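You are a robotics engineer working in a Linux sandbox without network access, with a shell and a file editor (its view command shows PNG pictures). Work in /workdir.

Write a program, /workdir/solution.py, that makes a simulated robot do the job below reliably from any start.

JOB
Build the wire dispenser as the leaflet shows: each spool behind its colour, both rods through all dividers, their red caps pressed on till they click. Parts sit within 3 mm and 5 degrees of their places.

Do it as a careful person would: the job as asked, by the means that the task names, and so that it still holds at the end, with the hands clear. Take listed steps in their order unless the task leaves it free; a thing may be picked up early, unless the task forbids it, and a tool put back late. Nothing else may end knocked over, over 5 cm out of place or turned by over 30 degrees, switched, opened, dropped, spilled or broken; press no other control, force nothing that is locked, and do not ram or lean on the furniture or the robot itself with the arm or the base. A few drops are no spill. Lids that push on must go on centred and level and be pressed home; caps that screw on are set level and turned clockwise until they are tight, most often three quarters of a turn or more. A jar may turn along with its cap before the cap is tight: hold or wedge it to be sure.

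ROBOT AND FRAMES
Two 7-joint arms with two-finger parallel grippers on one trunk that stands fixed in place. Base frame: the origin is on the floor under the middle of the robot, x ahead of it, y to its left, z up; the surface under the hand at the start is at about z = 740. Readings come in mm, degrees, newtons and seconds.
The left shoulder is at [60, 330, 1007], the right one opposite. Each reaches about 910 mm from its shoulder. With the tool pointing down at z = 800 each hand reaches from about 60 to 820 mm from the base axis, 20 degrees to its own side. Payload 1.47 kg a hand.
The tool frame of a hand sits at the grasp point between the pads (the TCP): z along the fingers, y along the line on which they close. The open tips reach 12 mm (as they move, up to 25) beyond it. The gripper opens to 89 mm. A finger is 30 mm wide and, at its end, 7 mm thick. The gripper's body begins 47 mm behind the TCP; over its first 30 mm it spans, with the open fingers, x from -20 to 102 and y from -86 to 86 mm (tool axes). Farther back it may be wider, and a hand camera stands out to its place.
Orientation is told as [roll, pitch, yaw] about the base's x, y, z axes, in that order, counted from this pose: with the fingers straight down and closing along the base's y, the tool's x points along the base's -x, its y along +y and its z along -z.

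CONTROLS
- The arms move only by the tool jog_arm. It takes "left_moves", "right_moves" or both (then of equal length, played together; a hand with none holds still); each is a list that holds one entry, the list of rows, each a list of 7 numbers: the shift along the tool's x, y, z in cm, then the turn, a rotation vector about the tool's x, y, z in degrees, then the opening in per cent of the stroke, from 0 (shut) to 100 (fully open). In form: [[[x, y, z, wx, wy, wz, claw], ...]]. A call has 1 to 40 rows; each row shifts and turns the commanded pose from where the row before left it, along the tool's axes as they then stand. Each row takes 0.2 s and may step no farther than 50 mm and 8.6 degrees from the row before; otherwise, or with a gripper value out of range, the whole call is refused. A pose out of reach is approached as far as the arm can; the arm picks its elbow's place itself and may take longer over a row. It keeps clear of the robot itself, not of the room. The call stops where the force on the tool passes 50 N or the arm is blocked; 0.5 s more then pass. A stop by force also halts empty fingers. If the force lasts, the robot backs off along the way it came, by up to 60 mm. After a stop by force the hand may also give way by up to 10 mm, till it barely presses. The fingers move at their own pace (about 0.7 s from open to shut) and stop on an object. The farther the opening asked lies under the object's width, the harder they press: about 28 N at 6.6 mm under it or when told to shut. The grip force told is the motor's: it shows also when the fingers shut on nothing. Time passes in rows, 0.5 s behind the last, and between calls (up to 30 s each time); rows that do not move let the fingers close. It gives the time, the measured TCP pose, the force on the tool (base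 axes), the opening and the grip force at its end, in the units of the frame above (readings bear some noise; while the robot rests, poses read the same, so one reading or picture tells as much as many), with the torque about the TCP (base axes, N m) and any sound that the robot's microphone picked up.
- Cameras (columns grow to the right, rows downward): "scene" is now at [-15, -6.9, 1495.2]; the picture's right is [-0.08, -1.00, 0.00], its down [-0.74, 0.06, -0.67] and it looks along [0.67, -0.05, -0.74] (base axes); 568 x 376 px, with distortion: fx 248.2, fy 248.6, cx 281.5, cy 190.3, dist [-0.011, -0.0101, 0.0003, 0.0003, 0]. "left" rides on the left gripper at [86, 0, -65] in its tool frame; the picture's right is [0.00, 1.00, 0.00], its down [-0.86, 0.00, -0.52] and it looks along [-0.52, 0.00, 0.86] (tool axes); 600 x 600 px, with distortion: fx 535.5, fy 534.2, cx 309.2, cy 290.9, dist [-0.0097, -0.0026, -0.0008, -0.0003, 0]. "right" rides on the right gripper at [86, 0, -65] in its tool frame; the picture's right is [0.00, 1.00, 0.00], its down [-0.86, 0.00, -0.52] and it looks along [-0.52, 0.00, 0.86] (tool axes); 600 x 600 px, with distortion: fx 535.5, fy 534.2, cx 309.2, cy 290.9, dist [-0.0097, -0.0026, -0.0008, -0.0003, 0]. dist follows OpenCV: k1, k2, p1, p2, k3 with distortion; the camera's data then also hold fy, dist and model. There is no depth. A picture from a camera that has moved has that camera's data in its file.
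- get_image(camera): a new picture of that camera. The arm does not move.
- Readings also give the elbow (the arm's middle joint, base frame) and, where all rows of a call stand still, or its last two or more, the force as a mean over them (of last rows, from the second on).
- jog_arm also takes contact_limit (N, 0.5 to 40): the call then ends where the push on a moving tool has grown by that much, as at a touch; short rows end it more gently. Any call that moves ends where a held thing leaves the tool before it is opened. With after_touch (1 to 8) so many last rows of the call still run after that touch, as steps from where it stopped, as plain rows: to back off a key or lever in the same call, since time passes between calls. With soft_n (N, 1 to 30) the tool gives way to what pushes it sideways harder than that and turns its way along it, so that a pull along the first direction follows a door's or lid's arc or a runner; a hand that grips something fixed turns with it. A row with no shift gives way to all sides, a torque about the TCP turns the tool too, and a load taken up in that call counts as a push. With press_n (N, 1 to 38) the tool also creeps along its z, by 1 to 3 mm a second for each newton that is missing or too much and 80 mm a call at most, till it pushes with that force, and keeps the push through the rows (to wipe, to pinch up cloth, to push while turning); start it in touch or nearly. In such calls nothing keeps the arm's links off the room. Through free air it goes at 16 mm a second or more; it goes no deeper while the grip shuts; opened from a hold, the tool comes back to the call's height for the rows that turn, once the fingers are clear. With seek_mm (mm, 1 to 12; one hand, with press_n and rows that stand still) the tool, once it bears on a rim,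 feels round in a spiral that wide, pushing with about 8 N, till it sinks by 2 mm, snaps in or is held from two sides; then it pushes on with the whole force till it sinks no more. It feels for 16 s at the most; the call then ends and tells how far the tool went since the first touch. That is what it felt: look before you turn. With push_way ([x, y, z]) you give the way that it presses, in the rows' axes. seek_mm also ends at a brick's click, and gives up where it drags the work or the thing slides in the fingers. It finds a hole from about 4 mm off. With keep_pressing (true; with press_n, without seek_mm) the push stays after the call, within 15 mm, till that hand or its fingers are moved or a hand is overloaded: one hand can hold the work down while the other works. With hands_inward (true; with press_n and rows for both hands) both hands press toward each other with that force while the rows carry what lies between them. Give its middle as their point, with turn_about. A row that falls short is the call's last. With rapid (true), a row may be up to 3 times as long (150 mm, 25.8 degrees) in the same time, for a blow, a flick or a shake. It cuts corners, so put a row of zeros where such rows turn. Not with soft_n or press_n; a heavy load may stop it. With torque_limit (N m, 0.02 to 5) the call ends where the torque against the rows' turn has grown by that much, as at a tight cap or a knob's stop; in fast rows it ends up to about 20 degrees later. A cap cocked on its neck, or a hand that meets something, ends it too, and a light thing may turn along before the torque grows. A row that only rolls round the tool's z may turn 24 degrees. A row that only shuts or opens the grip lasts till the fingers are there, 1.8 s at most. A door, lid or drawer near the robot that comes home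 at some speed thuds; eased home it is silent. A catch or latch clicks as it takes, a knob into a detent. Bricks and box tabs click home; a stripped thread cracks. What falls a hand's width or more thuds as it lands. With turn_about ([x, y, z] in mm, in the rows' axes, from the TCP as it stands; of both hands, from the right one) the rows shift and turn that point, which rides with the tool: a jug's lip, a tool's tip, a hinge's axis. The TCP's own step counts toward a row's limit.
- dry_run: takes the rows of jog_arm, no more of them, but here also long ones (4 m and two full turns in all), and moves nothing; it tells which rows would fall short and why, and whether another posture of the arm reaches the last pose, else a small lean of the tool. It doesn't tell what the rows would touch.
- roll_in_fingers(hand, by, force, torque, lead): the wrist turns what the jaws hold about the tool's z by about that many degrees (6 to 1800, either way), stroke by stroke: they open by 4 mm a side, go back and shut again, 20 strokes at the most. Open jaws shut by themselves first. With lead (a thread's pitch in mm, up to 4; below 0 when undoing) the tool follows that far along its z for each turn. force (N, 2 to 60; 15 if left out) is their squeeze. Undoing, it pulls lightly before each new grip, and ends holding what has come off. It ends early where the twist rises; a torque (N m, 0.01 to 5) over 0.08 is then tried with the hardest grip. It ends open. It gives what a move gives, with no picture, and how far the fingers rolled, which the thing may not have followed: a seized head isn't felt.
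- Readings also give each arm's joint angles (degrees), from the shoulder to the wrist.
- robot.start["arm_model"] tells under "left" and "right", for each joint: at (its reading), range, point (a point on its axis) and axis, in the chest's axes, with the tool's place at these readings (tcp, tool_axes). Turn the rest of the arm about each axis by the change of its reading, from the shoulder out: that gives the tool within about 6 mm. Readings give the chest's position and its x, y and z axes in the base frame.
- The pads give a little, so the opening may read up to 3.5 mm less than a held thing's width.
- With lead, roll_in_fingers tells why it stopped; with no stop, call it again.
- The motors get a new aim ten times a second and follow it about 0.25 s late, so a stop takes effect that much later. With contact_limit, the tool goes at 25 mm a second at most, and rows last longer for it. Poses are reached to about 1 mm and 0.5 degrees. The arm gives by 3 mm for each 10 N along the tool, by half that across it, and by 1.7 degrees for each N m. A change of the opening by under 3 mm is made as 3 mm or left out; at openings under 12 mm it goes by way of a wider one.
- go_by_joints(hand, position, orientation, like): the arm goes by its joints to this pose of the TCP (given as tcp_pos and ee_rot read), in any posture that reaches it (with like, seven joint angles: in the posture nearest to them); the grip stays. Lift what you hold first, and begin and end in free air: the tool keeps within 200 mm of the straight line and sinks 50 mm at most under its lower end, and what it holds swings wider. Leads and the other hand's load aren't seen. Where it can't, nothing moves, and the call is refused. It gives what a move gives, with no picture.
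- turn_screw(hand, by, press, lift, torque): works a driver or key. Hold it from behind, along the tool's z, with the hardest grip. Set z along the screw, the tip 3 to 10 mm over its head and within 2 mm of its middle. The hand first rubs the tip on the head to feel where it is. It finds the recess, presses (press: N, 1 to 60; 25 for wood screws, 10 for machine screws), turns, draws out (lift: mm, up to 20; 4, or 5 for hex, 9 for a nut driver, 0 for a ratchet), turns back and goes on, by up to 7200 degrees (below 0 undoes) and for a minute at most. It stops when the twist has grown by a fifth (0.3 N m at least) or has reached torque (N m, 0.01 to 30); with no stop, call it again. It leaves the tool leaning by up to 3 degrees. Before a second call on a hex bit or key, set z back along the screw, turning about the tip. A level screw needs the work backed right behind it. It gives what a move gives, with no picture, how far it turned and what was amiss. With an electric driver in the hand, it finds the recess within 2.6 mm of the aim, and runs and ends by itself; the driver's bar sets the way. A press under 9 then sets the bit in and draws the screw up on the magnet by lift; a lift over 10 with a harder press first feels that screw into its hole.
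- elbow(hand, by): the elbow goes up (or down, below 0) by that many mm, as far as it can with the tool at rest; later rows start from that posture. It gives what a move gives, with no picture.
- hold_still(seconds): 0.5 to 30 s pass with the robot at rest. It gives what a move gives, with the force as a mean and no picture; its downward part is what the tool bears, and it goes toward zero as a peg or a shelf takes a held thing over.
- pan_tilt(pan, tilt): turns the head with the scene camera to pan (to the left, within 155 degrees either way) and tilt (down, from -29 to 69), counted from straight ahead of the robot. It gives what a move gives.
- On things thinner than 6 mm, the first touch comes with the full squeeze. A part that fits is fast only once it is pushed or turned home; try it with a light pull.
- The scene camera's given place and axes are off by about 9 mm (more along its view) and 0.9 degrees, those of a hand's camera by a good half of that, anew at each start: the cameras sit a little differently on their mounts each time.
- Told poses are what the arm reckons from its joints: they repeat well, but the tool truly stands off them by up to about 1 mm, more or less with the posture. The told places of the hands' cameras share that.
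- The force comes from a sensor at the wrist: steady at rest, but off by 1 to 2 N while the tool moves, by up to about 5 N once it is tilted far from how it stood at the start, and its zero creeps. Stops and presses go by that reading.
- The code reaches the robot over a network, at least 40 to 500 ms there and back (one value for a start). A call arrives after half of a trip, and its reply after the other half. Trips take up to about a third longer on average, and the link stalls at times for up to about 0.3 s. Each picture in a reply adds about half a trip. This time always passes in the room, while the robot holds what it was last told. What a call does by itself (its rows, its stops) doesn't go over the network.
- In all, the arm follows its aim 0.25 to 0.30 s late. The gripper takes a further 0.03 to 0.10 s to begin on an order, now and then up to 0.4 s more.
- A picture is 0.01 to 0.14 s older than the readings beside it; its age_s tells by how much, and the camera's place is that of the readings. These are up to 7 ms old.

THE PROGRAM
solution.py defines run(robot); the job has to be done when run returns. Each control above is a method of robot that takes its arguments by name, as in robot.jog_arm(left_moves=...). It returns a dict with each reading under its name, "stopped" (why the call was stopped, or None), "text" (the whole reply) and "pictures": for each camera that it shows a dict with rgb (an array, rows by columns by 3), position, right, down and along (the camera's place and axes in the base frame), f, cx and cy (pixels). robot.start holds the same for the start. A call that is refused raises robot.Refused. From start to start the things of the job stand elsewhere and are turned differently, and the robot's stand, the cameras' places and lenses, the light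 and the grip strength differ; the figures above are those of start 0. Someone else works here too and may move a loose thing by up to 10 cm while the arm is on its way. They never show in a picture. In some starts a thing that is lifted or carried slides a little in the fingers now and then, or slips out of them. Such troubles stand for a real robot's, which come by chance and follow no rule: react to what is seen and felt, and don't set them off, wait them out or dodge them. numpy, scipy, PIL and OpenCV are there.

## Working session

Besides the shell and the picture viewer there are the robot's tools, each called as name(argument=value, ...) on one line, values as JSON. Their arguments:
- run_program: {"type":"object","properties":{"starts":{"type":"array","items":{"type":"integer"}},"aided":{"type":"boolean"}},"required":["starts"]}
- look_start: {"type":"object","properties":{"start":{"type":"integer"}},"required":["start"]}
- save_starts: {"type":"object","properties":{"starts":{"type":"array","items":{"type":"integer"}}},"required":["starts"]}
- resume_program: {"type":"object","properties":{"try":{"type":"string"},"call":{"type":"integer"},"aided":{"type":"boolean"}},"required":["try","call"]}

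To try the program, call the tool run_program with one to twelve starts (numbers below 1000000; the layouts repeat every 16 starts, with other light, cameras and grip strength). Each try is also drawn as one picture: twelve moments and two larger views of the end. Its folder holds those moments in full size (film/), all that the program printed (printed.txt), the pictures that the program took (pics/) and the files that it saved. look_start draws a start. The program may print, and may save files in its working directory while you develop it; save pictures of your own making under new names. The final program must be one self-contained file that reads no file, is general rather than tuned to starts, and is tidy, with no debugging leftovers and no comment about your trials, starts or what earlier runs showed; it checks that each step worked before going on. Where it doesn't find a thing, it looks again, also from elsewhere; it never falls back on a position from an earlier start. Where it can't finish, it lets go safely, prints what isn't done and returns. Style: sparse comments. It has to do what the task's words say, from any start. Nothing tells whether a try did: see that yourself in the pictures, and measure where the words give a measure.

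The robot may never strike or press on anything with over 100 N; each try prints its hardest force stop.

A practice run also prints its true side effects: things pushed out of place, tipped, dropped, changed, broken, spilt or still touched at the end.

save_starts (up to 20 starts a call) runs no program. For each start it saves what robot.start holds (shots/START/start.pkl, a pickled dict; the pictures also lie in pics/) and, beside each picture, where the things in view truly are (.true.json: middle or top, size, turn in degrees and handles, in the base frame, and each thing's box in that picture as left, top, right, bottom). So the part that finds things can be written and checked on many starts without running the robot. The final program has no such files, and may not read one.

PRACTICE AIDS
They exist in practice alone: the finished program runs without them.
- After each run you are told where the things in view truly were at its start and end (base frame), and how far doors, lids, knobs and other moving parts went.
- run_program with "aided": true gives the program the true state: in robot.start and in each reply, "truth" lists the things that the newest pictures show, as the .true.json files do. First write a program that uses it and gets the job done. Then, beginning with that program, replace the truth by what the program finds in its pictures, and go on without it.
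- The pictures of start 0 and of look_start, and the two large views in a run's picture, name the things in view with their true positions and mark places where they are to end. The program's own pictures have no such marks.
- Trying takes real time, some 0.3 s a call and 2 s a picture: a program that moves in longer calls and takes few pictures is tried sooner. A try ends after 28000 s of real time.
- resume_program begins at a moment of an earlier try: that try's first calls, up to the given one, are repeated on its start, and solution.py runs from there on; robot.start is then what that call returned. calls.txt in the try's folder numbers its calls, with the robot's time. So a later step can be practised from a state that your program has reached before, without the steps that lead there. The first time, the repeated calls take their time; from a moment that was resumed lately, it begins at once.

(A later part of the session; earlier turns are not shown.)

```bash
cd /workdir && wc -l src/* && cat src/70_job.py
```

```text
  128 src/10_geom.py
  199 src/20_shapes.py
  187 src/30_view.py
  282 src/40_find.py
   69 src/45_stray.py
  274 src/50_arm.py
  184 src/60_bench.py
  189 src/65_rescue.py
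  512 src/70_job.py
 2024 total


# ---------------------------------------------------------------- the steps of the leaflet

JIGGLE = np.array([(0, 0), (0, 0), (1, 0), (-1, 0), (0, 1), (0, -1), (1, 1), (-1, -1), (1, -1), (-1, 1)])


def pusher(end, side):
    """Shut fingers whose edge touches this point of a rod's axis, from the left (1) or the right (-1)."""
    return pinch(np.add(end, (0, 15 * side, -8)), 180 + 90 * side, 0, 0)


def along_axis(pose):
    """The same round part, spun about its axis till its x lies level."""
    return pose @ turn(y=np.degrees(np.arctan2(pose[2, 0], pose[2, 2])))


class Step:
    """One part on its way to its seat, which is given in the base's frame."""
    least_lean, roll, own_views = 0, 0, 1

    def __init__(self, bench, name, seat, hand):
        self.bench, self.name, self.seat = bench, name, seat
        self.arm = getattr(bench, hand)
        self.watcher = bench.other(self.arm)
        self.inspections = None

    # ---- how a part may lie

    def upright(self, pose):
        pose = level(along_axis(pose))
        return pose @ turn(z=180) if abs(wrap(heading(pose) - heading(self.bench.base))) > 90 else pose

    def lies_well(self, pose):
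        return abs(off_vertical(pose[:3, 1]) - 90) < 5 and self.shape.lowest(pose) < self.bench.table_z + 16

    def twins(self, pose):
        """Poses in which the part looks the same."""
        return [along_axis(pose) @ turn(y=spin) @ turn(z=flip) for spin in range(0, 360, 15) for flip in (0, 180)]

    def way_out(self, pose):
        return 0, 0, 40

    def is_placed(self, pose):
        middle = apply(inv(self.bench.base) @ pose, self.shape.middle)
        return any(shape is self.shape and np.linalg.norm(apply(seat, shape.middle) - middle) < 12
                   for shape, seat in self.bench.placed.values())

    # ---- fetching

    def wanted(self, found):
        return True

    def in_stock(self):
        """Parts of this kind: those sighted before, then whatever a sweep of the table shows."""
        bench = self.bench
        known = bench.sighted.setdefault(self.shape, [])
        views = bench.sweep(apply(bench.base, (*self.stock, 0)))
        while True:
            for found in sorted(known, key=lambda f: apart(f[0], bench.base)):
                if self.wanted(found):
                    known[:] = [other for other in known if other is not found]
                    yield found[0]
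            view = next(views, None)
            if view is None:
                return
            known[:] = [f for f in self.detect(view, bench.table_z) if not bench.in_assembly(apply(f[0], self.shape.middle))]
            log('sighted', [(offset(f[0])[[0, 1, 2, 5]].round(1).tolist(), round(f[1], 2), *f[2:]) for f in known]) #dbg

    def candidates(self):
        bench = self.bench
        if bench.dropped_at is not None:
            bench.sighted.clear()
            yield from Rescue(self).finds([(*bench.dropped_at[:2], bench.table_z + 20)])
        yield from self.in_stock()
        yield from Rescue(self).finds(bench.spots(apply(bench.base, (*self.stock, 0))))

    def grasp_for(self, pose):
        for lean in range(self.least_lean, 33, 2):
            grasp = pinch(self.point, self.yaw, lean, self.width)
            places = pose, self.bench.base @ self.seat
            if all(self.arm.reaches(shift(z=rise) @ at @ grasp, 4) for at in places for rise in (0, 100)):
                return grasp
        raise OutOfReach('the part is out of reach')

    def approach(self, pose):
        """Checks the part from above and again from the hover; returns its pose and those two views."""
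        bench, arm = self.bench, self.arm
        at = pose @ self.grasp_for(pose)
        views = [bench.look_at(arm, apply(at, (0, 0, 25)), 230, heading(at @ DOWN), 8, self.roll)]
        pose, share = self.refit(views, pose, 8)
        log('  near', offset(pose), round(share, 2)) #dbg
        if share < 0.55 or not self.recognises(views[0], pose):
            raise Trouble('the part is not where it was seen')
        arm.travel(shift(z=45) @ pose @ self.grasp_for(pose), opening=self.width + 11)
        views.append(arm.look())
        pose, _ = self.refit(views, pose, 3)
        shares = [support(self.shape, [view], pose, lower_part(pose) if self.shape is DIVIDER else []) for view in views]
        log('  hover', offset(pose), np.round(shares, 2)) #dbg
        keep('approach', views, self.shape, pose, []) #dbg
        if min(shares) < 0.4:
            raise Trouble('the part is not where it was seen')
        return level(pose), views

    def recognises(self, view, pose):
        return True

    def fetch(self):
        for pose in self.candidates():
            try:
                pose, _ = self.approach(self.upright(pose))
                grasp = self.grasp_for(pose)
                self.arm.go(shift(z=38) @ pose @ grasp, step=6, rest=0)
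                self.bench.hold(self.arm, self.shape, pose, grasp, self.width)
            except Trouble as trouble: #dbg
                log('  !', trouble); continue #dbg
            except Trouble:
                continue
            self.arm.go(shift(z=18) @ self.arm.aim, step=6, rest=0)
            return
        raise Trouble('the part was not found')

    # ---- putting in

    def at(self, x=0.0, y=0.0, z=0.0):
        """The tool pose that holds the part so far off its seat."""
        return self.bench.base @ self.seat @ shift(x, y, z) @ inv(self.arm.held)

    def off_seat(self):
        return (inv(self.bench.base @ self.seat) @ self.arm.load)[:3, 3]

    def arrive(self):
        """Brings the part to its standoff, once the other hand has seen where the base is now."""
        bench, arm, above = self.bench, self.arm, self.at(*self.standoff)
        above[2, 3] = max(above[2, 3], bench.clear_z(arm))
        bench.send(arm, above)
        bench.register(bench.watch(self.watcher, self.stations[0]), self.shape.solid(arm.load, 4))
        arm.travel(self.at(*self.standoff))

    def withdraw(self):
        way = unit(np.array(self.standoff))
        if np.linalg.norm(np.cross(self.off_seat(), way)) < 10:
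            self.arm.move(self.at(*self.standoff), step=3, touch=12)

    def measure(self):
        self.bench.measure(self.arm, self.stations, self.spans, self.prior, self.own_views)

    def seen_near_seat(self, target, angles, middle, spans, prior, shape=None):
        """The part's offset from its seat as seen from these (slant, roll), or None if it is not there."""
        bench, shape, swing = self.bench, shape or self.shape, 20 * (self.inspections % 3 - 1) * self.arm.side
        views = [bench.view_of(self.arm, apply(self.seat, target), 220, 180 + swing, slant, roll, self.shape.solid(self.seat, 3))
                 for slant, roll in angles]
        pose, share = search(shape, views, self.seat @ shift(*middle), spans, prior, solids_of(bench.parts), 3)
        log('   seated', offset(inv(self.seat) @ pose), round(share, 2)) #dbg
        keep('seated', views, shape, pose, bench.parts) #dbg
        return offset(inv(self.seat) @ pose) if share > 0.55 else None

    def advance(self):
        """Does what is due next. Returns whether the part has been seen in its seat."""
        if not self.arm.shape:
            if self.inspections is not None:
                self.inspections += 1
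                off = self.inspect()
                if off is not None:
                    return self.seated(off) or self.mend(off)
            self.fetch()
        self.inspections = 0
        self.arrive()
        self.insert()
        return False

    def mend(self, off):
        """Looks once more; if the part still sits badly, takes it out again."""
        if self.inspections > 1:
            self.bench.sighted.clear()
            if next(Rescue(self).finds([apply(self.bench.base @ self.seat, self.shape.middle)]), None) is None:
                raise Trouble('the part is stuck short of its seat')
        return False


class DividerStep(Step):
    shape, width, point, yaw, least_lean = DIVIDER, 8, (0, 0, DIVIDER_H - 17), 180, 10
    stock, standoff = (60, 290), (0, 0, SLOT_DEPTH + 24)
    detect, refit = staticmethod(upright_dividers), staticmethod(upright_divider)
    spans, prior = [(4, 2), (0, 1), (10, 2), (0, 1), (6, 2), (0, 1)], (4, 1.5, 4, 0.5, 4, 0.7)
    colour_class, attitudes, holds = 'plywood', attitudes(range(0, 90, 17), 17, np.arange(0, 360, 7.5)), list(divider_holds())

    def __init__(self, bench, slot):
        super().__init__(bench, f'divider {slot + 1}', shift(0, SLOTS[slot], -SLOT_DEPTH), 'left')
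        self.stations = [((0, SLOTS[slot], 35), 90, 54, 300)]

    def lies_well(self, pose):
        return off_vertical(pose[:3, 2]) < 6 and super().lies_well(pose)

    def twins(self, pose):
        return [pose, pose @ turn(z=180)]

    def insert(self):
        arm = self.arm
        self.measure()
        for dx, dy in 0.7 * JIGGLE:
            arm.go(self.at(z=SLOT_DEPTH + 6), step=8)
            self.measure()
            arm.go(self.at(dx, dy, SLOT_DEPTH + 2.5), step=1.5)
            log('   entry', self.off_seat()) #dbg
            if arm.push(self.at(dx, dy, SLOT_DEPTH - 5), 1.2, 7):
                arm.push(self.at(z=-1), 1.5, 5)
            log('   ended', self.off_seat()) #dbg
            if self.off_seat()[2] < 3:
                return self.bench.let_go(arm)
        raise Trouble('the divider does not go into its slot')

    def inspect(self):
        return self.seen_near_seat((0, 0, 60), ((25, -5), (0, 28)), (0, 0, 6),
                                   [(0, 1), (1, 1), (8, 2), (2, 2), (0, 1), (0, 1)], (1, 1, 5, 2, 2, 0.5))

    def seated(self, off):
        return np.linalg.norm(off[:3]) < 2.8 and np.linalg.norm(off[3:]) < 4.5


class SpoolStep(Step):
    shape, width, point, yaw, least_lean = SPOOL, 25, (0, 0, 16), 180, 6
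    stock, standoff = (60, -290), (0, 0, TOP + 42 - AXLE_Z)
    detect, refit = staticmethod(rolling_spools), staticmethod(rolling_spool)
    spans, prior = [(6, 2), (0, 1), (8, 2), (0, 1), (0, 1), (0, 1)], (4, 1.5, 4, 0.5, 0.01, 0.7)
    colour_class, attitudes, holds = 'thing', attitudes(range(0, 91, 15), 15), list(spool_holds())

    def __init__(self, bench, bay):
        self.colour = bench.colours[bay]
        super().__init__(bench, f'the {self.colour} spool', shift(0, BAYS[bay], AXLE_Z), 'right')
        self.stations = [((0, BAYS[bay], 70), 270, 54, 300)]

    def wanted(self, found):
        return found[2] == self.colour

    def recognises(self, view, pose):
        return wire_colour(view, pose) == self.colour

    def insert(self):
        arm, bench, rim = self.arm, self.bench, TOP + 25 - AXLE_Z
        self.measure()
        for dx, dy in 0.7 * JIGGLE:
            arm.go(self.at(z=rim + 4), step=8)
            self.measure()
            start = self.at(0, dx or dy, rim)
            arm.go(start, step=1.5)
            log('   entry', self.off_seat()) #dbg
            # The fingers are wider than the bay: they stop just over the dividers, and the notches do the rest.
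            tips = apply(start, [(x, 0, tip_reach(25)) for x in (-15, 15)])[:, 2].min()
            end = shift(z=bench.base[2, 3] + TOP + 1.0 - tips) @ start
            if arm.push(shift(z=-14) @ start, 1.2, 3):
                arm.move(end, step=2.5, touch=3)
            log('   ended', self.off_seat()) #dbg
            if arm.pose[2, 3] - end[2, 3] < 4:
                return bench.let_go(arm)
        raise Trouble('the spool does not go into its notches')

    def inspect(self):
        return self.seen_near_seat((0, 0, 10), ((38, 0), (0, 0)), (0, 0, 14),
                                   [(0, 1), (1, 1), (16, 2), (0, 1), (0, 1), (0, 1)], (0.5, 1, 8, 1.5, 0.01, 1))

    def seated(self, off):
        return off[2] < 2.8


class RodStep(Step):
    shape, width, point, yaw, roll, own_views = ROD, 6, (0, 70, -7), 90, -25, 0
    stock, standoff = (-70, -290), (0, -30 - SHAFT, 0)
    detect, refit = staticmethod(lying_rods), staticmethod(lying_rod)
    spans, prior = [(1, 1), (0, 1), (7, 1), (3, 0.75), (0, 1), (0, 1)], (2, 0.2, 4, 3, 0.01, 0.7)
    colour_class, attitudes, holds = 'black', [], list(rod_holds())

    def __init__(self, bench, x):
        super().__init__(bench, f"the {'rear' if x > 0 else 'front'} rod", shift(x, -OUTER - END_PLAY, HOLE_Z - 0.4), 'right')
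        self.stations = [((x, -OUTER - 35, HOLE_Z), yaw, 45, 280) for yaw in (240, 305)]
        self.bias, self.left_out = 0.0, None

    def upright(self, pose):
        return level(along_axis(pose))

    def lies_well(self, pose):
        return abs(off_vertical(pose[:3, 1]) - 90) < 2.5 and not self.bench.in_assembly(apply(pose, (0, SHAFT, 0)))

    def twins(self, pose):
        return [along_axis(pose) @ turn(y=spin) for spin in (-30, -15, 0, 15, 30)]

    def way_out(self, pose):
        _, y, z = tip = apply(inv(self.bench.base) @ pose, (0, SHAFT, 0))
        threaded = abs(z - HOLE_Z) < 12 and y > -OUTER and abs(tip[0] - self.seat[0, 3]) < 8
        return -(y + OUTER + 15) * pose[:3, 1] if threaded else super().way_out(pose)

    def measure(self):
        """How far the rod sticks out shows best by its head, which lies right under the hand's own camera."""
        arm, view = self.arm, self.arm.look()
        pose, share = search(ROD_SHOULDER, [view], arm.load, [(1, 0.5), (14, 0.5), (6, 2), (0, 1), (0, 1), (0, 1)],
                             (1, 4, 3, 1, 0.01, 1), keep=2)
        log('   head', offset(inv(arm.load) @ pose), round(share, 2)) #dbg
        keep('head', [view], ROD_SHOULDER, pose, []) #dbg
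        if share > 0.55:
            arm.held = arm.held @ shift(y=offset(inv(arm.load) @ pose)[1])
        super().measure()

    def insert(self):
        arm, bench = self.arm, self.bench
        for dx, dz in 1.5 * JIGGLE:
            arm.go(self.at(y=-16 - SHAFT), step=8)
            self.measure()
            self.stations.reverse()
            self.watcher.travel(bench.station(self.watcher, (0, 20, HOLE_Z), 270, 45))
            arm.go(self.at(y=-10 - SHAFT), self.at(dx, -3 - SHAFT, dz + 0.7), step=1.5)
            log('   entry', self.off_seat()) #dbg
            if arm.push(self.at(dx, 14 - SHAFT, dz + 0.7), 1.5, 3):
                arm.push(self.at(0, 94 - SHAFT, 0.5), 2.5, 3)
            log('   ended', self.off_seat()) #dbg
            out = -self.off_seat()[1]
            if out < SHAFT - 84:
                bench.let_go(arm, 30)
                return self.push_home(out)
            arm.go(shift(*((SHAFT - out + 6) * -bench.base[:3, 1])) @ arm.aim, step=4, rest=0)
        raise Trouble('the rod does not go into its holes')

    def behind_head(self, out):
        return self.bench.base @ pusher(apply(self.seat, (0, -HEAD - self.bias - out, 0)), -1)

    def push_home(self, out):
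        arm, start, along = self.arm, self.behind_head(out + 9), self.bench.base[:3, 1]
        arm.travel(shift(z=22) @ start, start[2, 3] + 35, 0.0)
        arm.go(start, step=4, touch=4)
        if arm.push(self.behind_head(5), 3, 3.5):
            arm.push(self.behind_head(0.5), 1.5, 3)
        self.left_out = (self.behind_head(0) - arm.pose)[:3, 3] @ along
        back = shift(*(-7 * along)) @ arm.aim
        arm.go(back, shift(z=45) @ back, step=10)

    def inspect(self):
        for out in (0, 50, 100):
            off = self.seen_near_seat((0, -10 - out, 0), ((10, 0),), (0, -20 - out, 0),
                                      [(1, 1), (26, 1), (0, 1), (0, 1), (0, 1), (0, 1)], (0.7, 5, 0.7, 0.2, 0.01, 0.2), ROD_HEAD)
            if off is not None:
                return off
        return None

    def seated(self, off):
        if self.left_out is not None and abs(off[1] + self.left_out) < 3:
            self.bias += off[1] + self.left_out
        log('   bias', self.bias) #dbg
        self.left_out = None
        return abs(off[1]) < 2.8

    def mend(self, off):
        if off[1] < 0:
            self.push_home(-off[1])
            return False
        return True


class CapStep(Step):
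    shape, width, point, yaw = CAP, 16, (0, 9, -3.5), 270
    stock, standoff = (-60, 270), (0, BORE + 14, 0)
    detect, refit = staticmethod(lying_caps), staticmethod(lying_cap)
    spans, prior = [(1, 1), (5, 1), (6, 1), (6, 3), (0, 1), (0, 1)], (1.5, 3, 3, 2, 0.01, 0.7)
    colour_class, attitudes, holds = 'red', attitudes(range(0, 91, 30), 25), list(cap_holds())

    def __init__(self, bench, rod):
        super().__init__(bench, f'the cap of {rod.name}', rod.seat @ shift(y=SHAFT - BORE + CAP_L / 2), 'left')
        self.rod, self.clicked = rod, False
        self.stations = [(apply(self.seat, (0, -8, 0)), 90, 45, 300)]

    def lies_well(self, pose):
        return abs(off_vertical(pose[:3, 1]) - 90) < 12

    def approach(self, pose):
        view = self.bench.look_at(self.arm, pose[:3, 3], 190, 180, 5)
        near = [found[0] for found in lying_caps(view, self.bench.table_z) if apart(found[0], pose) < 20]
        if not near:
            raise Trouble('the cap is not where it was seen')
        pose, views = super().approach(self.upright(near[0]))
        if bore_shows(views[-1], pose):
            return super().approach(pose @ turn(z=180))
        return pose, views

    def insert(self):
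        arm = self.arm
        self.measure()
        for dx, dz in 1.2 * JIGGLE:
            arm.go(self.at(y=BORE + 6), step=4)
            self.measure()
            self.back_rod()
            arm.go(self.at(dx, BORE + 3, dz), step=1.5)
            log('   entry', self.off_seat()) #dbg
            if arm.push(self.at(dx, BORE - 5, dz), 1.0, 3):
                arm.move(self.at(y=0), step=1.0, touch=3)
            out = self.off_seat()[1]
            log('   ended', self.off_seat(), arm.force, self.watcher.force) #dbg
            if out < 4.5:
                self.bench.let_go(arm, 30)
                return self.press(out)
        raise Trouble('the cap does not go onto its rod')

    def back_rod(self):
        start = self.rod.behind_head(12)
        self.watcher.travel(shift(z=22) @ start, start[2, 3] + 35, 0.0)
        self.watcher.go(start, step=4, touch=4)
        self.watcher.move(self.rod.behind_head(0), step=1.5, touch=3)

    def press(self, out):
        """One hand pushes the cap and the other the rod's head, so that the loose base bears nothing."""
        bench, rig, along = self.bench, self.bench.rig, self.bench.base[:3, 1]
        ends = [bench.base @ pusher(apply(self.seat, (0, CAP_L / 2 + out, 0)), 1), self.rod.behind_head(0)]
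        start = shift(*(8 * along)) @ ends[0]
        self.arm.travel(shift(z=22) @ start, start[2, 3] + 30, 0.0)
        self.arm.go(start, step=4, touch=4)
        self.arm.move(ends[0], step=1.5, touch=3)
        clicks = rig.clicks
        for _ in range(30):
            force = max(abs(arm.force @ along) for arm in rig.arms)
            if rig.clicks > clicks or force > 45:
                break
            drift = (self.watcher.pose[:3, 3] - ends[1][:3, 3]) @ along
            goals = []
            for arm, end in zip(rig.arms, ends):
                error = offset(inv(end) @ arm.pose) * (0, 1, 1, 1, 1, 1)
                inward = arm.side * (2.5 if force < 38 else 1.2) + 0.6 * drift
                goals.append(shift(*(-inward * along)) @ arm.aim @ nudge(-0.7 * error))
            moved = rig.together(goals, 1.5)
            log('   press', [a.force for a in rig.arms], [offset(inv(e) @ a.pose) for a, e in zip(rig.arms, ends)], rig.clicks - clicks) #dbg
            if not moved:
                break
        self.clicked |= rig.clicks > clicks
        clear = [shift(*(5 * arm.side * along)) @ end for arm, end in zip(rig.arms, ends)]
        rig.together(clear, 4)
        rig.together([shift(z=50) @ pose for pose in clear], 12)

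    def inspect(self):
        return self.seen_near_seat((0, 0, 0), ((10, 0),), (0, 4, 0),
                                   [(1, 1), (9, 1), (0, 1), (0, 1), (0, 1), (0, 1)], (1, 5, 0.7, 1, 0.01, 1))

    def seated(self, off):
        return self.clicked and abs(off[1]) < 1.8

    def mend(self, off):
        self.back_rod()
        self.press(max(off[1], 0))
        return False


def steps_for(bench):
    rods = [RodStep(bench, x) for x in (HOLE_X, -HOLE_X)]
    return [*(DividerStep(bench, slot) for slot in range(len(SLOTS))), *(SpoolStep(bench, bay) for bay in range(len(BAYS))),
            *rods, *(CapStep(bench, rod) for rod in rods)]


def put_away(step):
    """Sets down whatever a hand holds."""
    for arm in step.bench.rig.arms:
        if arm.shape:
            step.withdraw()
            rescue = Rescue(step)
            rescue.look_for_room(step.bench.other(arm))
            rescue.set_down(arm, shift(z=-step.shape.lowest(np.eye(4))))


def recover(step, trouble, times):
    bench = step.bench
    if isinstance(trouble, Slipped):
        bench.let_go(trouble.arm)
    elif isinstance(trouble, BaseLost):
        bench.find_base()
    elif times > 1 or step.watcher.shape:
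        put_away(step)
    elif step.arm.shape:
        step.withdraw()


def carry_out(step):
    counts, trouble = collections.Counter(), None
    for _ in range(16):
        try:
            if trouble:
                recover(step, trouble, counts[str(trouble)])
            trouble = None
            if step.advance():
                return
        except Trouble as latest:
            log('  !!', repr(latest)) #dbg
            print('TROUBLE', step.name, latest) #dbg
            trouble = latest
            counts[str(trouble)] += 1
            if counts[str(trouble)] > (5 if isinstance(trouble, Slipped) else 2):
                break
    raise trouble or Trouble('it does not come to sit right')


def run(robot):
    bench, step = Bench(robot), None
    if restore(bench): bench.prepare = lambda: None #dbg
    try:
        bench.prepare()
        for step in steps_for(bench):
            if step.name in bench.placed: continue #dbg
            snapshot(bench, step.name) #dbg
            carry_out(step)
            bench.placed[step.name], bench.dropped_at = (step.shape, step.seat), None
    except Trouble as trouble:
        missing = [s.name for s in steps_for(bench) if s.name not in bench.placed] if step else ['the whole dispenser']
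        print(f"Not done: {', '.join(missing)} ({trouble}).")
        if step:
            with contextlib.suppress(Trouble):
                put_away(step)
    for arm in bench.rig.arms:
        with contextlib.suppress(Trouble):
            bench.park(arm)
```

```bash
cd /workdir && cat src/50_arm.py src/60_bench.py
```

```text
# ---------------------------------------------------------------- arms

class Chain:
    """An arm's kinematics. The robot follows a path with the least joint motion, and so does this."""

    def __init__(self, model, chest):
        self.zero, self.range = np.array(model['at']), np.array(model['range'])
        self.points, self.axes = apply(chest, model['point']), unit(np.array(model['axis'])) @ chest[:3, :3].T
        self.home = chest @ frame(model['tcp'], np.array(model['tool_axes']).T)

    def forward(self, joints):
        turns = Rotation.from_rotvec(self.axes * (joints - self.zero)[:, None], degrees=True).as_matrix()
        T, points, axes = np.eye(4), [], []
        for point, axis, R in zip(self.points, self.axes, turns):
            points.append(apply(T, point))
            axes.append(T[:3, :3] @ axis)
            T = T @ frame(point - R @ point, R)
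        pose = T @ self.home
        jacobian = np.vstack([np.radians(np.cross(axes, pose[:3, 3] - points)).T, np.transpose(axes)])
        return pose, points[3], jacobian

    def toward(self, joints, goal):
        for _ in range(3):
            pose, _, jacobian = self.forward(joints)
            error = np.r_[goal[:3, 3] - pose[:3, 3], offset(goal @ inv(pose))[3:]]
            joints = joints + np.clip(np.linalg.pinv(jacobian) @ error, -25, 25)
        return joints

    def swivel(self, joints, way):
        """Postures with the same tool pose, in small steps of the elbow one way round."""
        pose, last, out = self.forward(joints)[0], None, []
        for _ in range(12):
            spare = np.linalg.svd(self.forward(joints)[2])[2][-1]
            last = spare * (way if last is None else np.sign(spare @ last))
            joints = self.toward(joints + 12 * last, pose)
            out.append(joints)
        return out


class Arm:
    def __init__(self, rig, name):
        self.rig, self.name = rig, name
        self.side = 1 if name == 'left' else -1
        self.chain = Chain(rig.last['arm_model'][name], frame(rig.last['chest position'], np.transpose(rig.last['chest axes'])))
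        self.claw = 0.0 if self.read('grip_force') > 10 else min(self.opening, STROKE)
        self.mount, self.gains = np.eye(4), np.ones(3)
        self.shape = self.held = self.width = None
        self.take_aim(self.pose)

    def read(self, what):
        return self.rig.last[f'{self.name}_{what}']

    @property
    def pose(self):
        R = Rotation.from_euler('xyz', self.read('ee_rot'), degrees=True).as_matrix()
        return frame(self.read('tcp_pos'), R) @ DOWN

    @property
    def joints(self):
        return np.array(self.read('joint angles'), float)

    @property
    def opening(self):
        return self.read('opening')

    @property
    def force(self):
        return np.array(self.read('ft_force'), float)

    @property
    def flipped(self):
        return self.joints[5] < 0 or abs(self.joints[4]) > 100

    @property
    def load(self):
        return self.pose @ self.held

    def take_aim(self, pose):
        # The yaw is kept unwrapped, on the side of the wrist's end stop where the wrist now is.
        twist, bend, roll = self.joints[4:]
        guess = self.easy_yaw(pose) + self.side * (roll + twist * np.cos(np.radians(bend)))
        self.aim, self.yaw = pose, guess + wrap(heading(pose @ DOWN) - guess)

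    def easy_yaw(self, pose):
        """The yaw that leaves the wrist half way between its stops."""
        x, y, _ = apply(pose, (0, 0, -HAND_L)) - self.chain.points[0]
        return 180 + np.degrees(np.arctan2(y, max(x, 100)))

    def reaches(self, pose, slack=0.0):
        """Whether the arm gets there with its wrist bent down; a straight wrist may flip over."""
        axis = pose[:3, 2]
        way = pose[:3, 3] - HAND_L * axis - self.chain.points[0]
        wrist = way - WRIST_L * unit(way - axis * (way @ axis))
        span = np.linalg.norm(wrist)
        if not 150 < span < 636 - slack:
            return False
        dip = 0.23 - np.arcsin(wrist[2] / span) + np.arccos((span ** 2 + FOREARM_L ** 2 - UPPER_ARM_L ** 2) / (2 * span * FOREARM_L))
        return -np.sin(dip) * (axis @ unit(wrist * (1, 1, 0))) - np.cos(dip) * axis[2] > 0.15 + slack / 80

    def path(self, goals, step):
        """Poses along straight legs through the goals, and the yaw at the end."""
        poses, yaw0 = [self.aim], self.yaw
        for goal in goals:
            start, yaw1 = poses[-1], yaw0 + wrap(heading(goal @ DOWN) - yaw0)
            if abs(yaw1 - yaw0) > 30:
                yaw1 = self.easy_yaw(goal) + wrap(yaw1 - self.easy_yaw(goal))
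            tilt0, tilt1 = (offset(turn(z=-yaw) @ T @ DOWN)[3:] for yaw, T in ((yaw0, start), (yaw1, goal)))
            angle = np.hypot(yaw1 - yaw0, np.linalg.norm(tilt1 - tilt0))
            count = int(max(apart(start, goal) / step, angle / min(8.0, max(2.0, step / 5.2)))) + 1
            poses += [shift(*(start[:3, 3] * (1 - t) + goal[:3, 3] * t)) @ turn(z=yaw0 * (1 - t) + yaw1 * t)
                      @ turn(*(tilt0 * (1 - t) + tilt1 * t)) @ DOWN for t in np.arange(1, count + 1) / count]
            yaw0 = yaw1
        return poses, yaw0

    def rows(self, path):
        moves = [offset(inv(a) @ b) for a, b in zip(path, path[1:])]
        return [[*map(float, m[:3] / 10), *map(float, m[3:]), float(self.claw / STROKE * 100)] for m in moves]

    def move(self, *goals, opening=None, step=42.0, touch=None, rest=2):
        """Straight legs through the goals. Returns whether the hand got there without a stop."""
        if opening is not None:
            self.claw = opening
        path, self.yaw = self.path(goals, step)
        path += path[-1:] * rest
        rows, limit = self.rows(path), {'contact_limit': touch} if touch else {}
        for first in range(0, len(rows), 40):
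            reply = self.rig.call('jog_arm', **{f'{self.name}_moves': [rows[first:first + 40]]}, **limit)
            stopped = reply['stopped'] or 'out of reach' in reply['text']
            if stopped:
                self.resume(path[first:first + 41], "row's line" in reply['text'])
            self.rig.check_grips()
            if stopped:
                return False
        self.aim = path[-1]
        if goals and np.linalg.norm(self.force) < 3.5:
            if apart(self.aim, self.pose) > 3:
                log('  SHORT', offset(inv(self.aim) @ self.pose)) #dbg
                self.take_aim(self.pose)
                return False
            self.aim = self.aim @ nudge(0.25 * bool(rest) * offset(inv(self.aim) @ self.pose))
        return True

    def resume(self, path, on_line):
        here = self.pose
        nearest = min(range(1, len(path)), key=lambda i: apart(path[i], here) + apart(path[i - 1], here)
                      - apart(path[i], path[i - 1]) + np.linalg.norm(offset(inv(path[i]) @ here)[3:]))
        a, b = path[nearest - 1], path[nearest]
        if on_line and apart(a, b) > 0.01:
            way = unit(b[:3, 3] - a[:3, 3])
            here = frame(a[:3, 3] + way * (way @ (here[:3, 3] - a[:3, 3])), b[:3, :3])
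        self.take_aim(here)

    def go(self, *goals, **options):
        if self.move(*goals, **options):
            return
        if self.rig.last['stopped'] or apart(self.aim, goals[-1]) > 8 or not self.move(goals[-1], **options):
            raise Trouble(f'the {self.name} hand did not get where it was sent')

    def push(self, goal, step, limit):
        """Moves on unless a lasting force over limit is met. A stop may be a mere bump, so it is felt through."""
        way, free = unit(goal[:3, 3] - self.aim[:3, 3]), self.force
        for _ in range(6):
            if self.move(goal, step=step, touch=limit):
                return True
            for _ in range(5):
                force, left = self.force - free, (goal[:3, 3] - self.aim[:3, 3]) @ way
                log('    feel', force.round(1), round(left, 1)) #dbg
                if -force @ way > limit or left < 0.3:
                    return -force @ way <= limit
                aside = np.clip(0.2 * (force - way * (force @ way)), -0.6, 0.6)
                goal = shift(*aside) @ goal
                self.move(shift(*(min(left, 1.2) * way + aside)) @ self.aim, rest=3)
            if (free - self.force) @ way > limit:
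                break
        return False

    def grip(self, opening):
        self.move(opening=opening, rest=3)

    def strain(self, joints, path):
        """How far the elbow would stray, or a joint near its stop, along this path; below 0 is fine."""
        worst = -np.inf
        for pose in path:
            joints = self.chain.toward(joints, pose)
            room = np.minimum(joints - self.chain.range[:, 0], self.chain.range[:, 1] - joints)
            worst = max(worst, self.side * self.chain.forward(joints)[1][1] - ELBOW_OUT[self.name],
                        abs(joints[2]) - 45, -joints[1] - 50, abs(joints[4]) - 80, 4 * (8 - min(room.min(), joints[5])))
        return worst

    def mind_elbow(self, path):
        """Swings the elbow first, if this path would carry it toward the wall or a joint's stop."""
        now = self.strain(self.joints, path)
        if now <= 0:
            return
        swings = [postures[:n + 1] for postures in (self.chain.swivel(self.joints, way) for way in (1, -1))
                  for n in range(len(postures))]
        best, swing = min(((self.strain(s[-1], path) + len(s), s) for s in swings), key=lambda s: s[0])
        log('  elbow', self.name, round(now), '->', round(best), len(swing), swing[-1].round()) #dbg
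        if best > now - 3:
            return
        with contextlib.suppress(Trouble):
            for like in swing[::-3][::-1]:
                self.by_joints(self.aim, like)
        self.take_aim(self.pose)

    def by_joints(self, goal, like):
        angles = Rotation.from_matrix((goal @ DOWN)[:3, :3]).as_euler('xyz', degrees=True)
        self.rig.call('go_by_joints', hand=self.name, position=goal[:3, 3].tolist(), orientation=angles.tolist(),
                      like=[float(angle) for angle in like])
        self.aim = goal

    def travel(self, goal, clear_z=0.0, opening=None):
        """Up to clear_z, across, and down to the goal."""
        up, over = self.aim.copy(), goal.copy()
        up[2, 3], over[2, 3] = max(up[2, 3], clear_z), max(over[2, 3], clear_z)
        if apart(up, self.aim) > 1:
            self.go(up, rest=0)
        across = self.path([over], 40)[0][1:]
        legs = [across[first:first + 7] for first in range(0, len(across), 7)]
        if apart(over, goal) > 1:
            legs[-1].append(goal)
        for leg in legs:
            self.mind_elbow(leg)
            self.go(*leg, opening=opening, rest=2 * (leg is legs[-1]))

    def look(self):
        picture = self.rig.robot.get_image(camera=self.name)['pictures'][self.name]
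        solids = [s for arm in self.rig.arms for s in hand_solid(arm.pose, arm.opening)]
        return View(picture, self.mount, self.gains, solids)

    def viewpoint(self, target, distance, yaw=180.0, slant=0.0, roll=0.0):
        """A tool pose whose camera looks at target; slant 0 is straight down, more looks past the fingers."""
        eye = np.array([86.0, 0, -65]) + distance * np.array([-0.517, 0, 0.856])
        way = unit((np.asarray(target) - self.chain.points[0]) * (1, 1, 0))
        for swing in sorted(range(-44, 45, 4), key=abs):
            R = turn(*(swing * np.cross(way, (0, 0, 1)))) @ turn(z=yaw) @ turn(x=roll) @ tool(0, 31 - slant)
            pose = shift(*(np.asarray(target) - R[:3, :3] @ eye)) @ R
            if self.reaches(pose, 10):
                return pose
        raise OutOfReach(f'the {self.name} hand cannot reach a place to look from')


class Rig:
    def __init__(self, robot):
        self.robot, self.last, self.clicks = robot, robot.start, 0
        self.arms = [Arm(self, 'left'), Arm(self, 'right')]

    def call(self, name, **arguments):
        try:
            self.last = getattr(self.robot, name)(**arguments)
        except self.robot.Refused as refusal:
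            raise Trouble(f'{name} was refused') from refusal
        self.clicks += any(word in str(self.last.get('heard')) for word in ('click', 'snap'))
        return self.last

    def check_grips(self):
        for arm in self.arms:
            if arm.shape and arm.opening < arm.width - 2.5:
                raise Slipped(arm)

    def together(self, goals, step, rest=2):
        """Moves both hands in one call. Returns whether it ran without a stop."""
        count = int(max(apart(arm.aim, goal) for arm, goal in zip(self.arms, goals)) / step) + 1
        moves = {}
        for arm, goal in zip(self.arms, goals):
            way = offset(inv(arm.aim) @ goal)
            path = [arm.aim @ nudge(way * min(n / count, 1)) for n in range(count + rest + 1)]
            moves[f'{arm.name}_moves'] = [arm.rows(path)]
        stopped = self.call('jog_arm', **moves)['stopped']
        for arm, goal in zip(self.arms, goals):
            arm.take_aim(arm.pose if stopped else goal)
        return not stopped


# ---------------------------------------------------------------- the bench: looking, picking, aligning

class Bench:
    def __init__(self, robot):
        self.rig = Rig(robot)
        self.left, self.right = self.rig.arms
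        self.base = shift(600, 0, TABLE_Z + BASE_H)
        self.colours = None
        self.placed = {}
        self.sighted = {}
        self.dropped_at = None

    @property
    def table_z(self):
        return self.base[2, 3] - BASE_H

    @property
    def parts(self):
        return [(BASE, np.eye(4)), *self.placed.values()]

    def other(self, arm):
        return self.right if arm is self.left else self.left

    def clear_z(self, arm):
        """The height at which the hand and its load pass over everything."""
        hang = arm.pose[2, 3] - arm.shape.lowest(arm.load) if arm.shape else 0
        return self.base[2, 3] + TOP + 25 + max(hang, 25)

    def park(self, arm):
        spot = shift(460, arm.side * np.clip(arm.side * self.base[1, 3] + 320, 260, 440), self.table_z + 280) @ tool(180, 15)
        if arm.flipped:
            arm.move(shift(z=max(0, spot[2, 3] - arm.aim[2, 3])) @ arm.aim)
            arm.by_joints(spot, (0, -20, 0, 135, 0, 50, 0))
            arm.take_aim(arm.pose)
        elif apart(arm.aim, spot) > 30:
            arm.travel(spot, self.clear_z(arm))

    def send(self, arm, goal, opening=None):
        """Travels there, with the other hand parked if it is in the way."""
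        if arm.flipped:
            self.park(self.other(arm))
            self.park(arm)
        way = np.linspace(arm.aim[:2, 3], goal[:2, 3], 12)
        if np.linalg.norm(way - self.other(arm).aim[:2, 3], axis=1).min() < 290:
            self.park(self.other(arm))
        arm.travel(goal, self.clear_z(arm), opening)

    def look_at(self, arm, target, distance, yaw=180.0, slant=0.0, roll=0.0):
        self.send(arm, arm.viewpoint(target, distance, yaw, slant, roll), None if arm.shape else STROKE)
        return arm.look()

    def wake(self):
        for arm in self.rig.arms:
            arm.travel(frame((460, 260 * arm.side, TABLE_Z + 280), arm.aim[:3, :3]), self.clear_z(arm))
        for arm in self.rig.arms:
            arm.travel(shift(*arm.aim[:3, 3]) @ tool(180, 15), opening=STROKE)

    def free_hand(self, y):
        arm = self.left if y > -30 else self.right
        return self.other(arm) if arm.shape else arm

    def spots(self, first):
        """Places from which the whole table shows, beginning with first."""
        grid = [(x, y) for x in (660, 430) for y in self.base[1, 3] + np.arange(-390, 391, 195)]
        return [(x, y, self.table_z + 20) for x, y in [first[:2], *sorted(grid, key=lambda s: np.hypot(*(s - first[:2])))]]

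    def sweep(self, first):
        for spot in self.spots(first):
            with contextlib.suppress(OutOfReach):
                yield self.look_at(self.free_hand(spot[1]), spot, 400)

    def find_base(self):
        for view in self.sweep(self.base[:3, 3]):
            pose = base_in(view, self.base[2, 3], self.parts[1:])
            if pose is not None:
                self.base = level(shift(z=self.base[2, 3] - pose[2, 3]) @ pose)
                log('base found', offset(self.base)) #dbg
                return
        raise Trouble('the base was not found')

    def calibrate(self, arm):
        """Finds how the camera really sits on the hand, from several views of the empty base."""
        views, poses = [], []
        for y, yaw, slant, roll, distance in ((0, 180, 0, 0, 270), (0, 180, 30, 0, 240), (25, 115, 12, 0, 270),
                                              (0, 180, 10, -22, 260), (-25, 245, 12, 0, 270), (-10, 265, 42, 0, 280)):
            view = self.look_at(arm, apply(self.base, (0, y * arm.side, 0)), distance, yaw * arm.side, slant,
                                roll * arm.side)
            pose = base_in(view, self.base[2, 3])
            if pose is not None:
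                views.append(view)
                poses.append(pose)
        result = calibrate(views, poses) if len(views) >= 4 else None
        if result is None:
            raise BaseLost(f'the {arm.name} camera could not be checked against the base')
        arm.mount, self.base = result
        arm.gains = arm.gains * white_gains(views[0], self.base)
        log('mount', arm.name, len(views), offset(arm.mount), 'base', offset(self.base), arm.gains) #dbg

    def register(self, view, solids=()):
        """Moves the view into the base's frame, by the assembly as it shows there."""
        spans, prior = [(4, 1.3), (4, 1.3), (0, 1), (0, 1), (0, 1), (1, 1)], (3, 3, 0.7, 0.15, 0.15, 1)
        pose, share = search(Group(self.parts, (BASE, DIVIDER)), [view], self.base, spans, prior, solids, 1)
        if share < 0.64:
            # The dividers may lean in their slots.
            plate, plate_share = search(Group(self.parts, (BASE,)), [view], self.base, spans, prior, solids, 1)
            log('   plate', offset(inv(self.base) @ plate), round(share, 2), round(plate_share, 2)) #dbg
            if plate_share > 0.8:
                pose, share = plate, plate_share
        log('   register', offset(inv(self.base) @ pose), round(share, 2)) #dbg
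        if share < 0.5:
            raise BaseLost('the base is not where it was')
        self.base = level(shift(z=self.base[2, 3] - pose[2, 3]) @ pose)
        view.move_by(inv(pose))
        return view

    def station(self, arm, target, yaw, slant, distance=290.0):
        """A viewpoint given in the base's frame."""
        return arm.viewpoint(apply(self.base, target), distance, heading(self.base) + yaw, slant)

    def in_assembly(self, point):
        x, y, _ = apply(inv(self.base), point)
        return abs(x) < 66 and abs(y) < 116

    def prepare(self):
        self.wake()
        for arm in (self.right, self.left):
            for _ in range(4):
                try:
                    if arm is self.right or _:
                        self.find_base()
                    self.calibrate(arm)
                    break
                except BaseLost:
                    continue
            else:
                raise Trouble('the cameras could not be checked against the base')
        self.colours = tag_colours(self.view_of(self.left, (0, 0, 0), 260, 180, 15), np.eye(4))
        log('colours', self.colours) #dbg

    def view_of(self, arm, target, distance, yaw, slant, roll=0.0, solids=()):
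        """A view of the assembly, in the base's frame."""
        view = self.look_at(arm, apply(self.base, target), distance, heading(self.base) + yaw, slant, roll)
        return self.register(view, [(self.base @ pose, lo, hi) for pose, lo, hi in solids])

    def watch(self, watcher, station):
        goal = self.station(watcher, *station)
        if apart(watcher.aim, goal) > 12:
            watcher.travel(goal, self.clear_z(watcher), STROKE)
        return watcher.look()

    def hold(self, arm, shape, pose, grasp, width):
        """Feels its way to the grasp, shuts, and checks the width of what the fingers met."""
        start, goal, opening = arm.aim, pose @ grasp, arm.claw
        if not arm.move(goal, step=2.5, touch=4):
            if apart(arm.pose, goal) > 3.5:
                arm.go(start, step=10)
                raise Trouble('the fingers met something on the way down')
            arm.go(arm.aim @ shift(z=-1.2))
        arm.grip(0.0)
        if not width - 4 < arm.opening < width + 2:
            arm.grip(opening)
            arm.go(start, step=10)
            raise Trouble('the fingers did not close on the part')
        arm.shape, arm.held, arm.width = shape, inv(arm.pose) @ pose, arm.opening

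    def let_go(self, arm, back=45.0):
        self.dropped_at = apply(arm.load, arm.shape.middle)
        arm.shape = arm.held = None
        arm.grip(min(arm.width + 11, STROKE))
        arm.go(arm.aim @ shift(z=-back), step=12)

    def measure(self, arm, stations, spans, prior, own):
        """Finds how the part sits in the hand, relative to the base."""
        views = [self.watch(self.other(arm), station) for station in stations] + [arm.look() for _ in range(own)]
        views = [self.register(view, arm.shape.solid(arm.load, 4)) for view in views]
        guess, solids = inv(self.base) @ arm.load, solids_of(self.parts)
        pose, share = search(arm.shape, views, guess, spans, prior, solids, 2)
        log('   held', offset(inv(guess) @ pose), 'at', offset(pose), [round(support(arm.shape, [v], pose, solids), 2) for v in views]) #dbg
        keep('measure', views, arm.shape, pose, self.parts) #dbg
        if share < 0.5:
            raise Trouble('the held part is not where it should be')
        arm.held = inv(arm.pose) @ self.base @ pose
```

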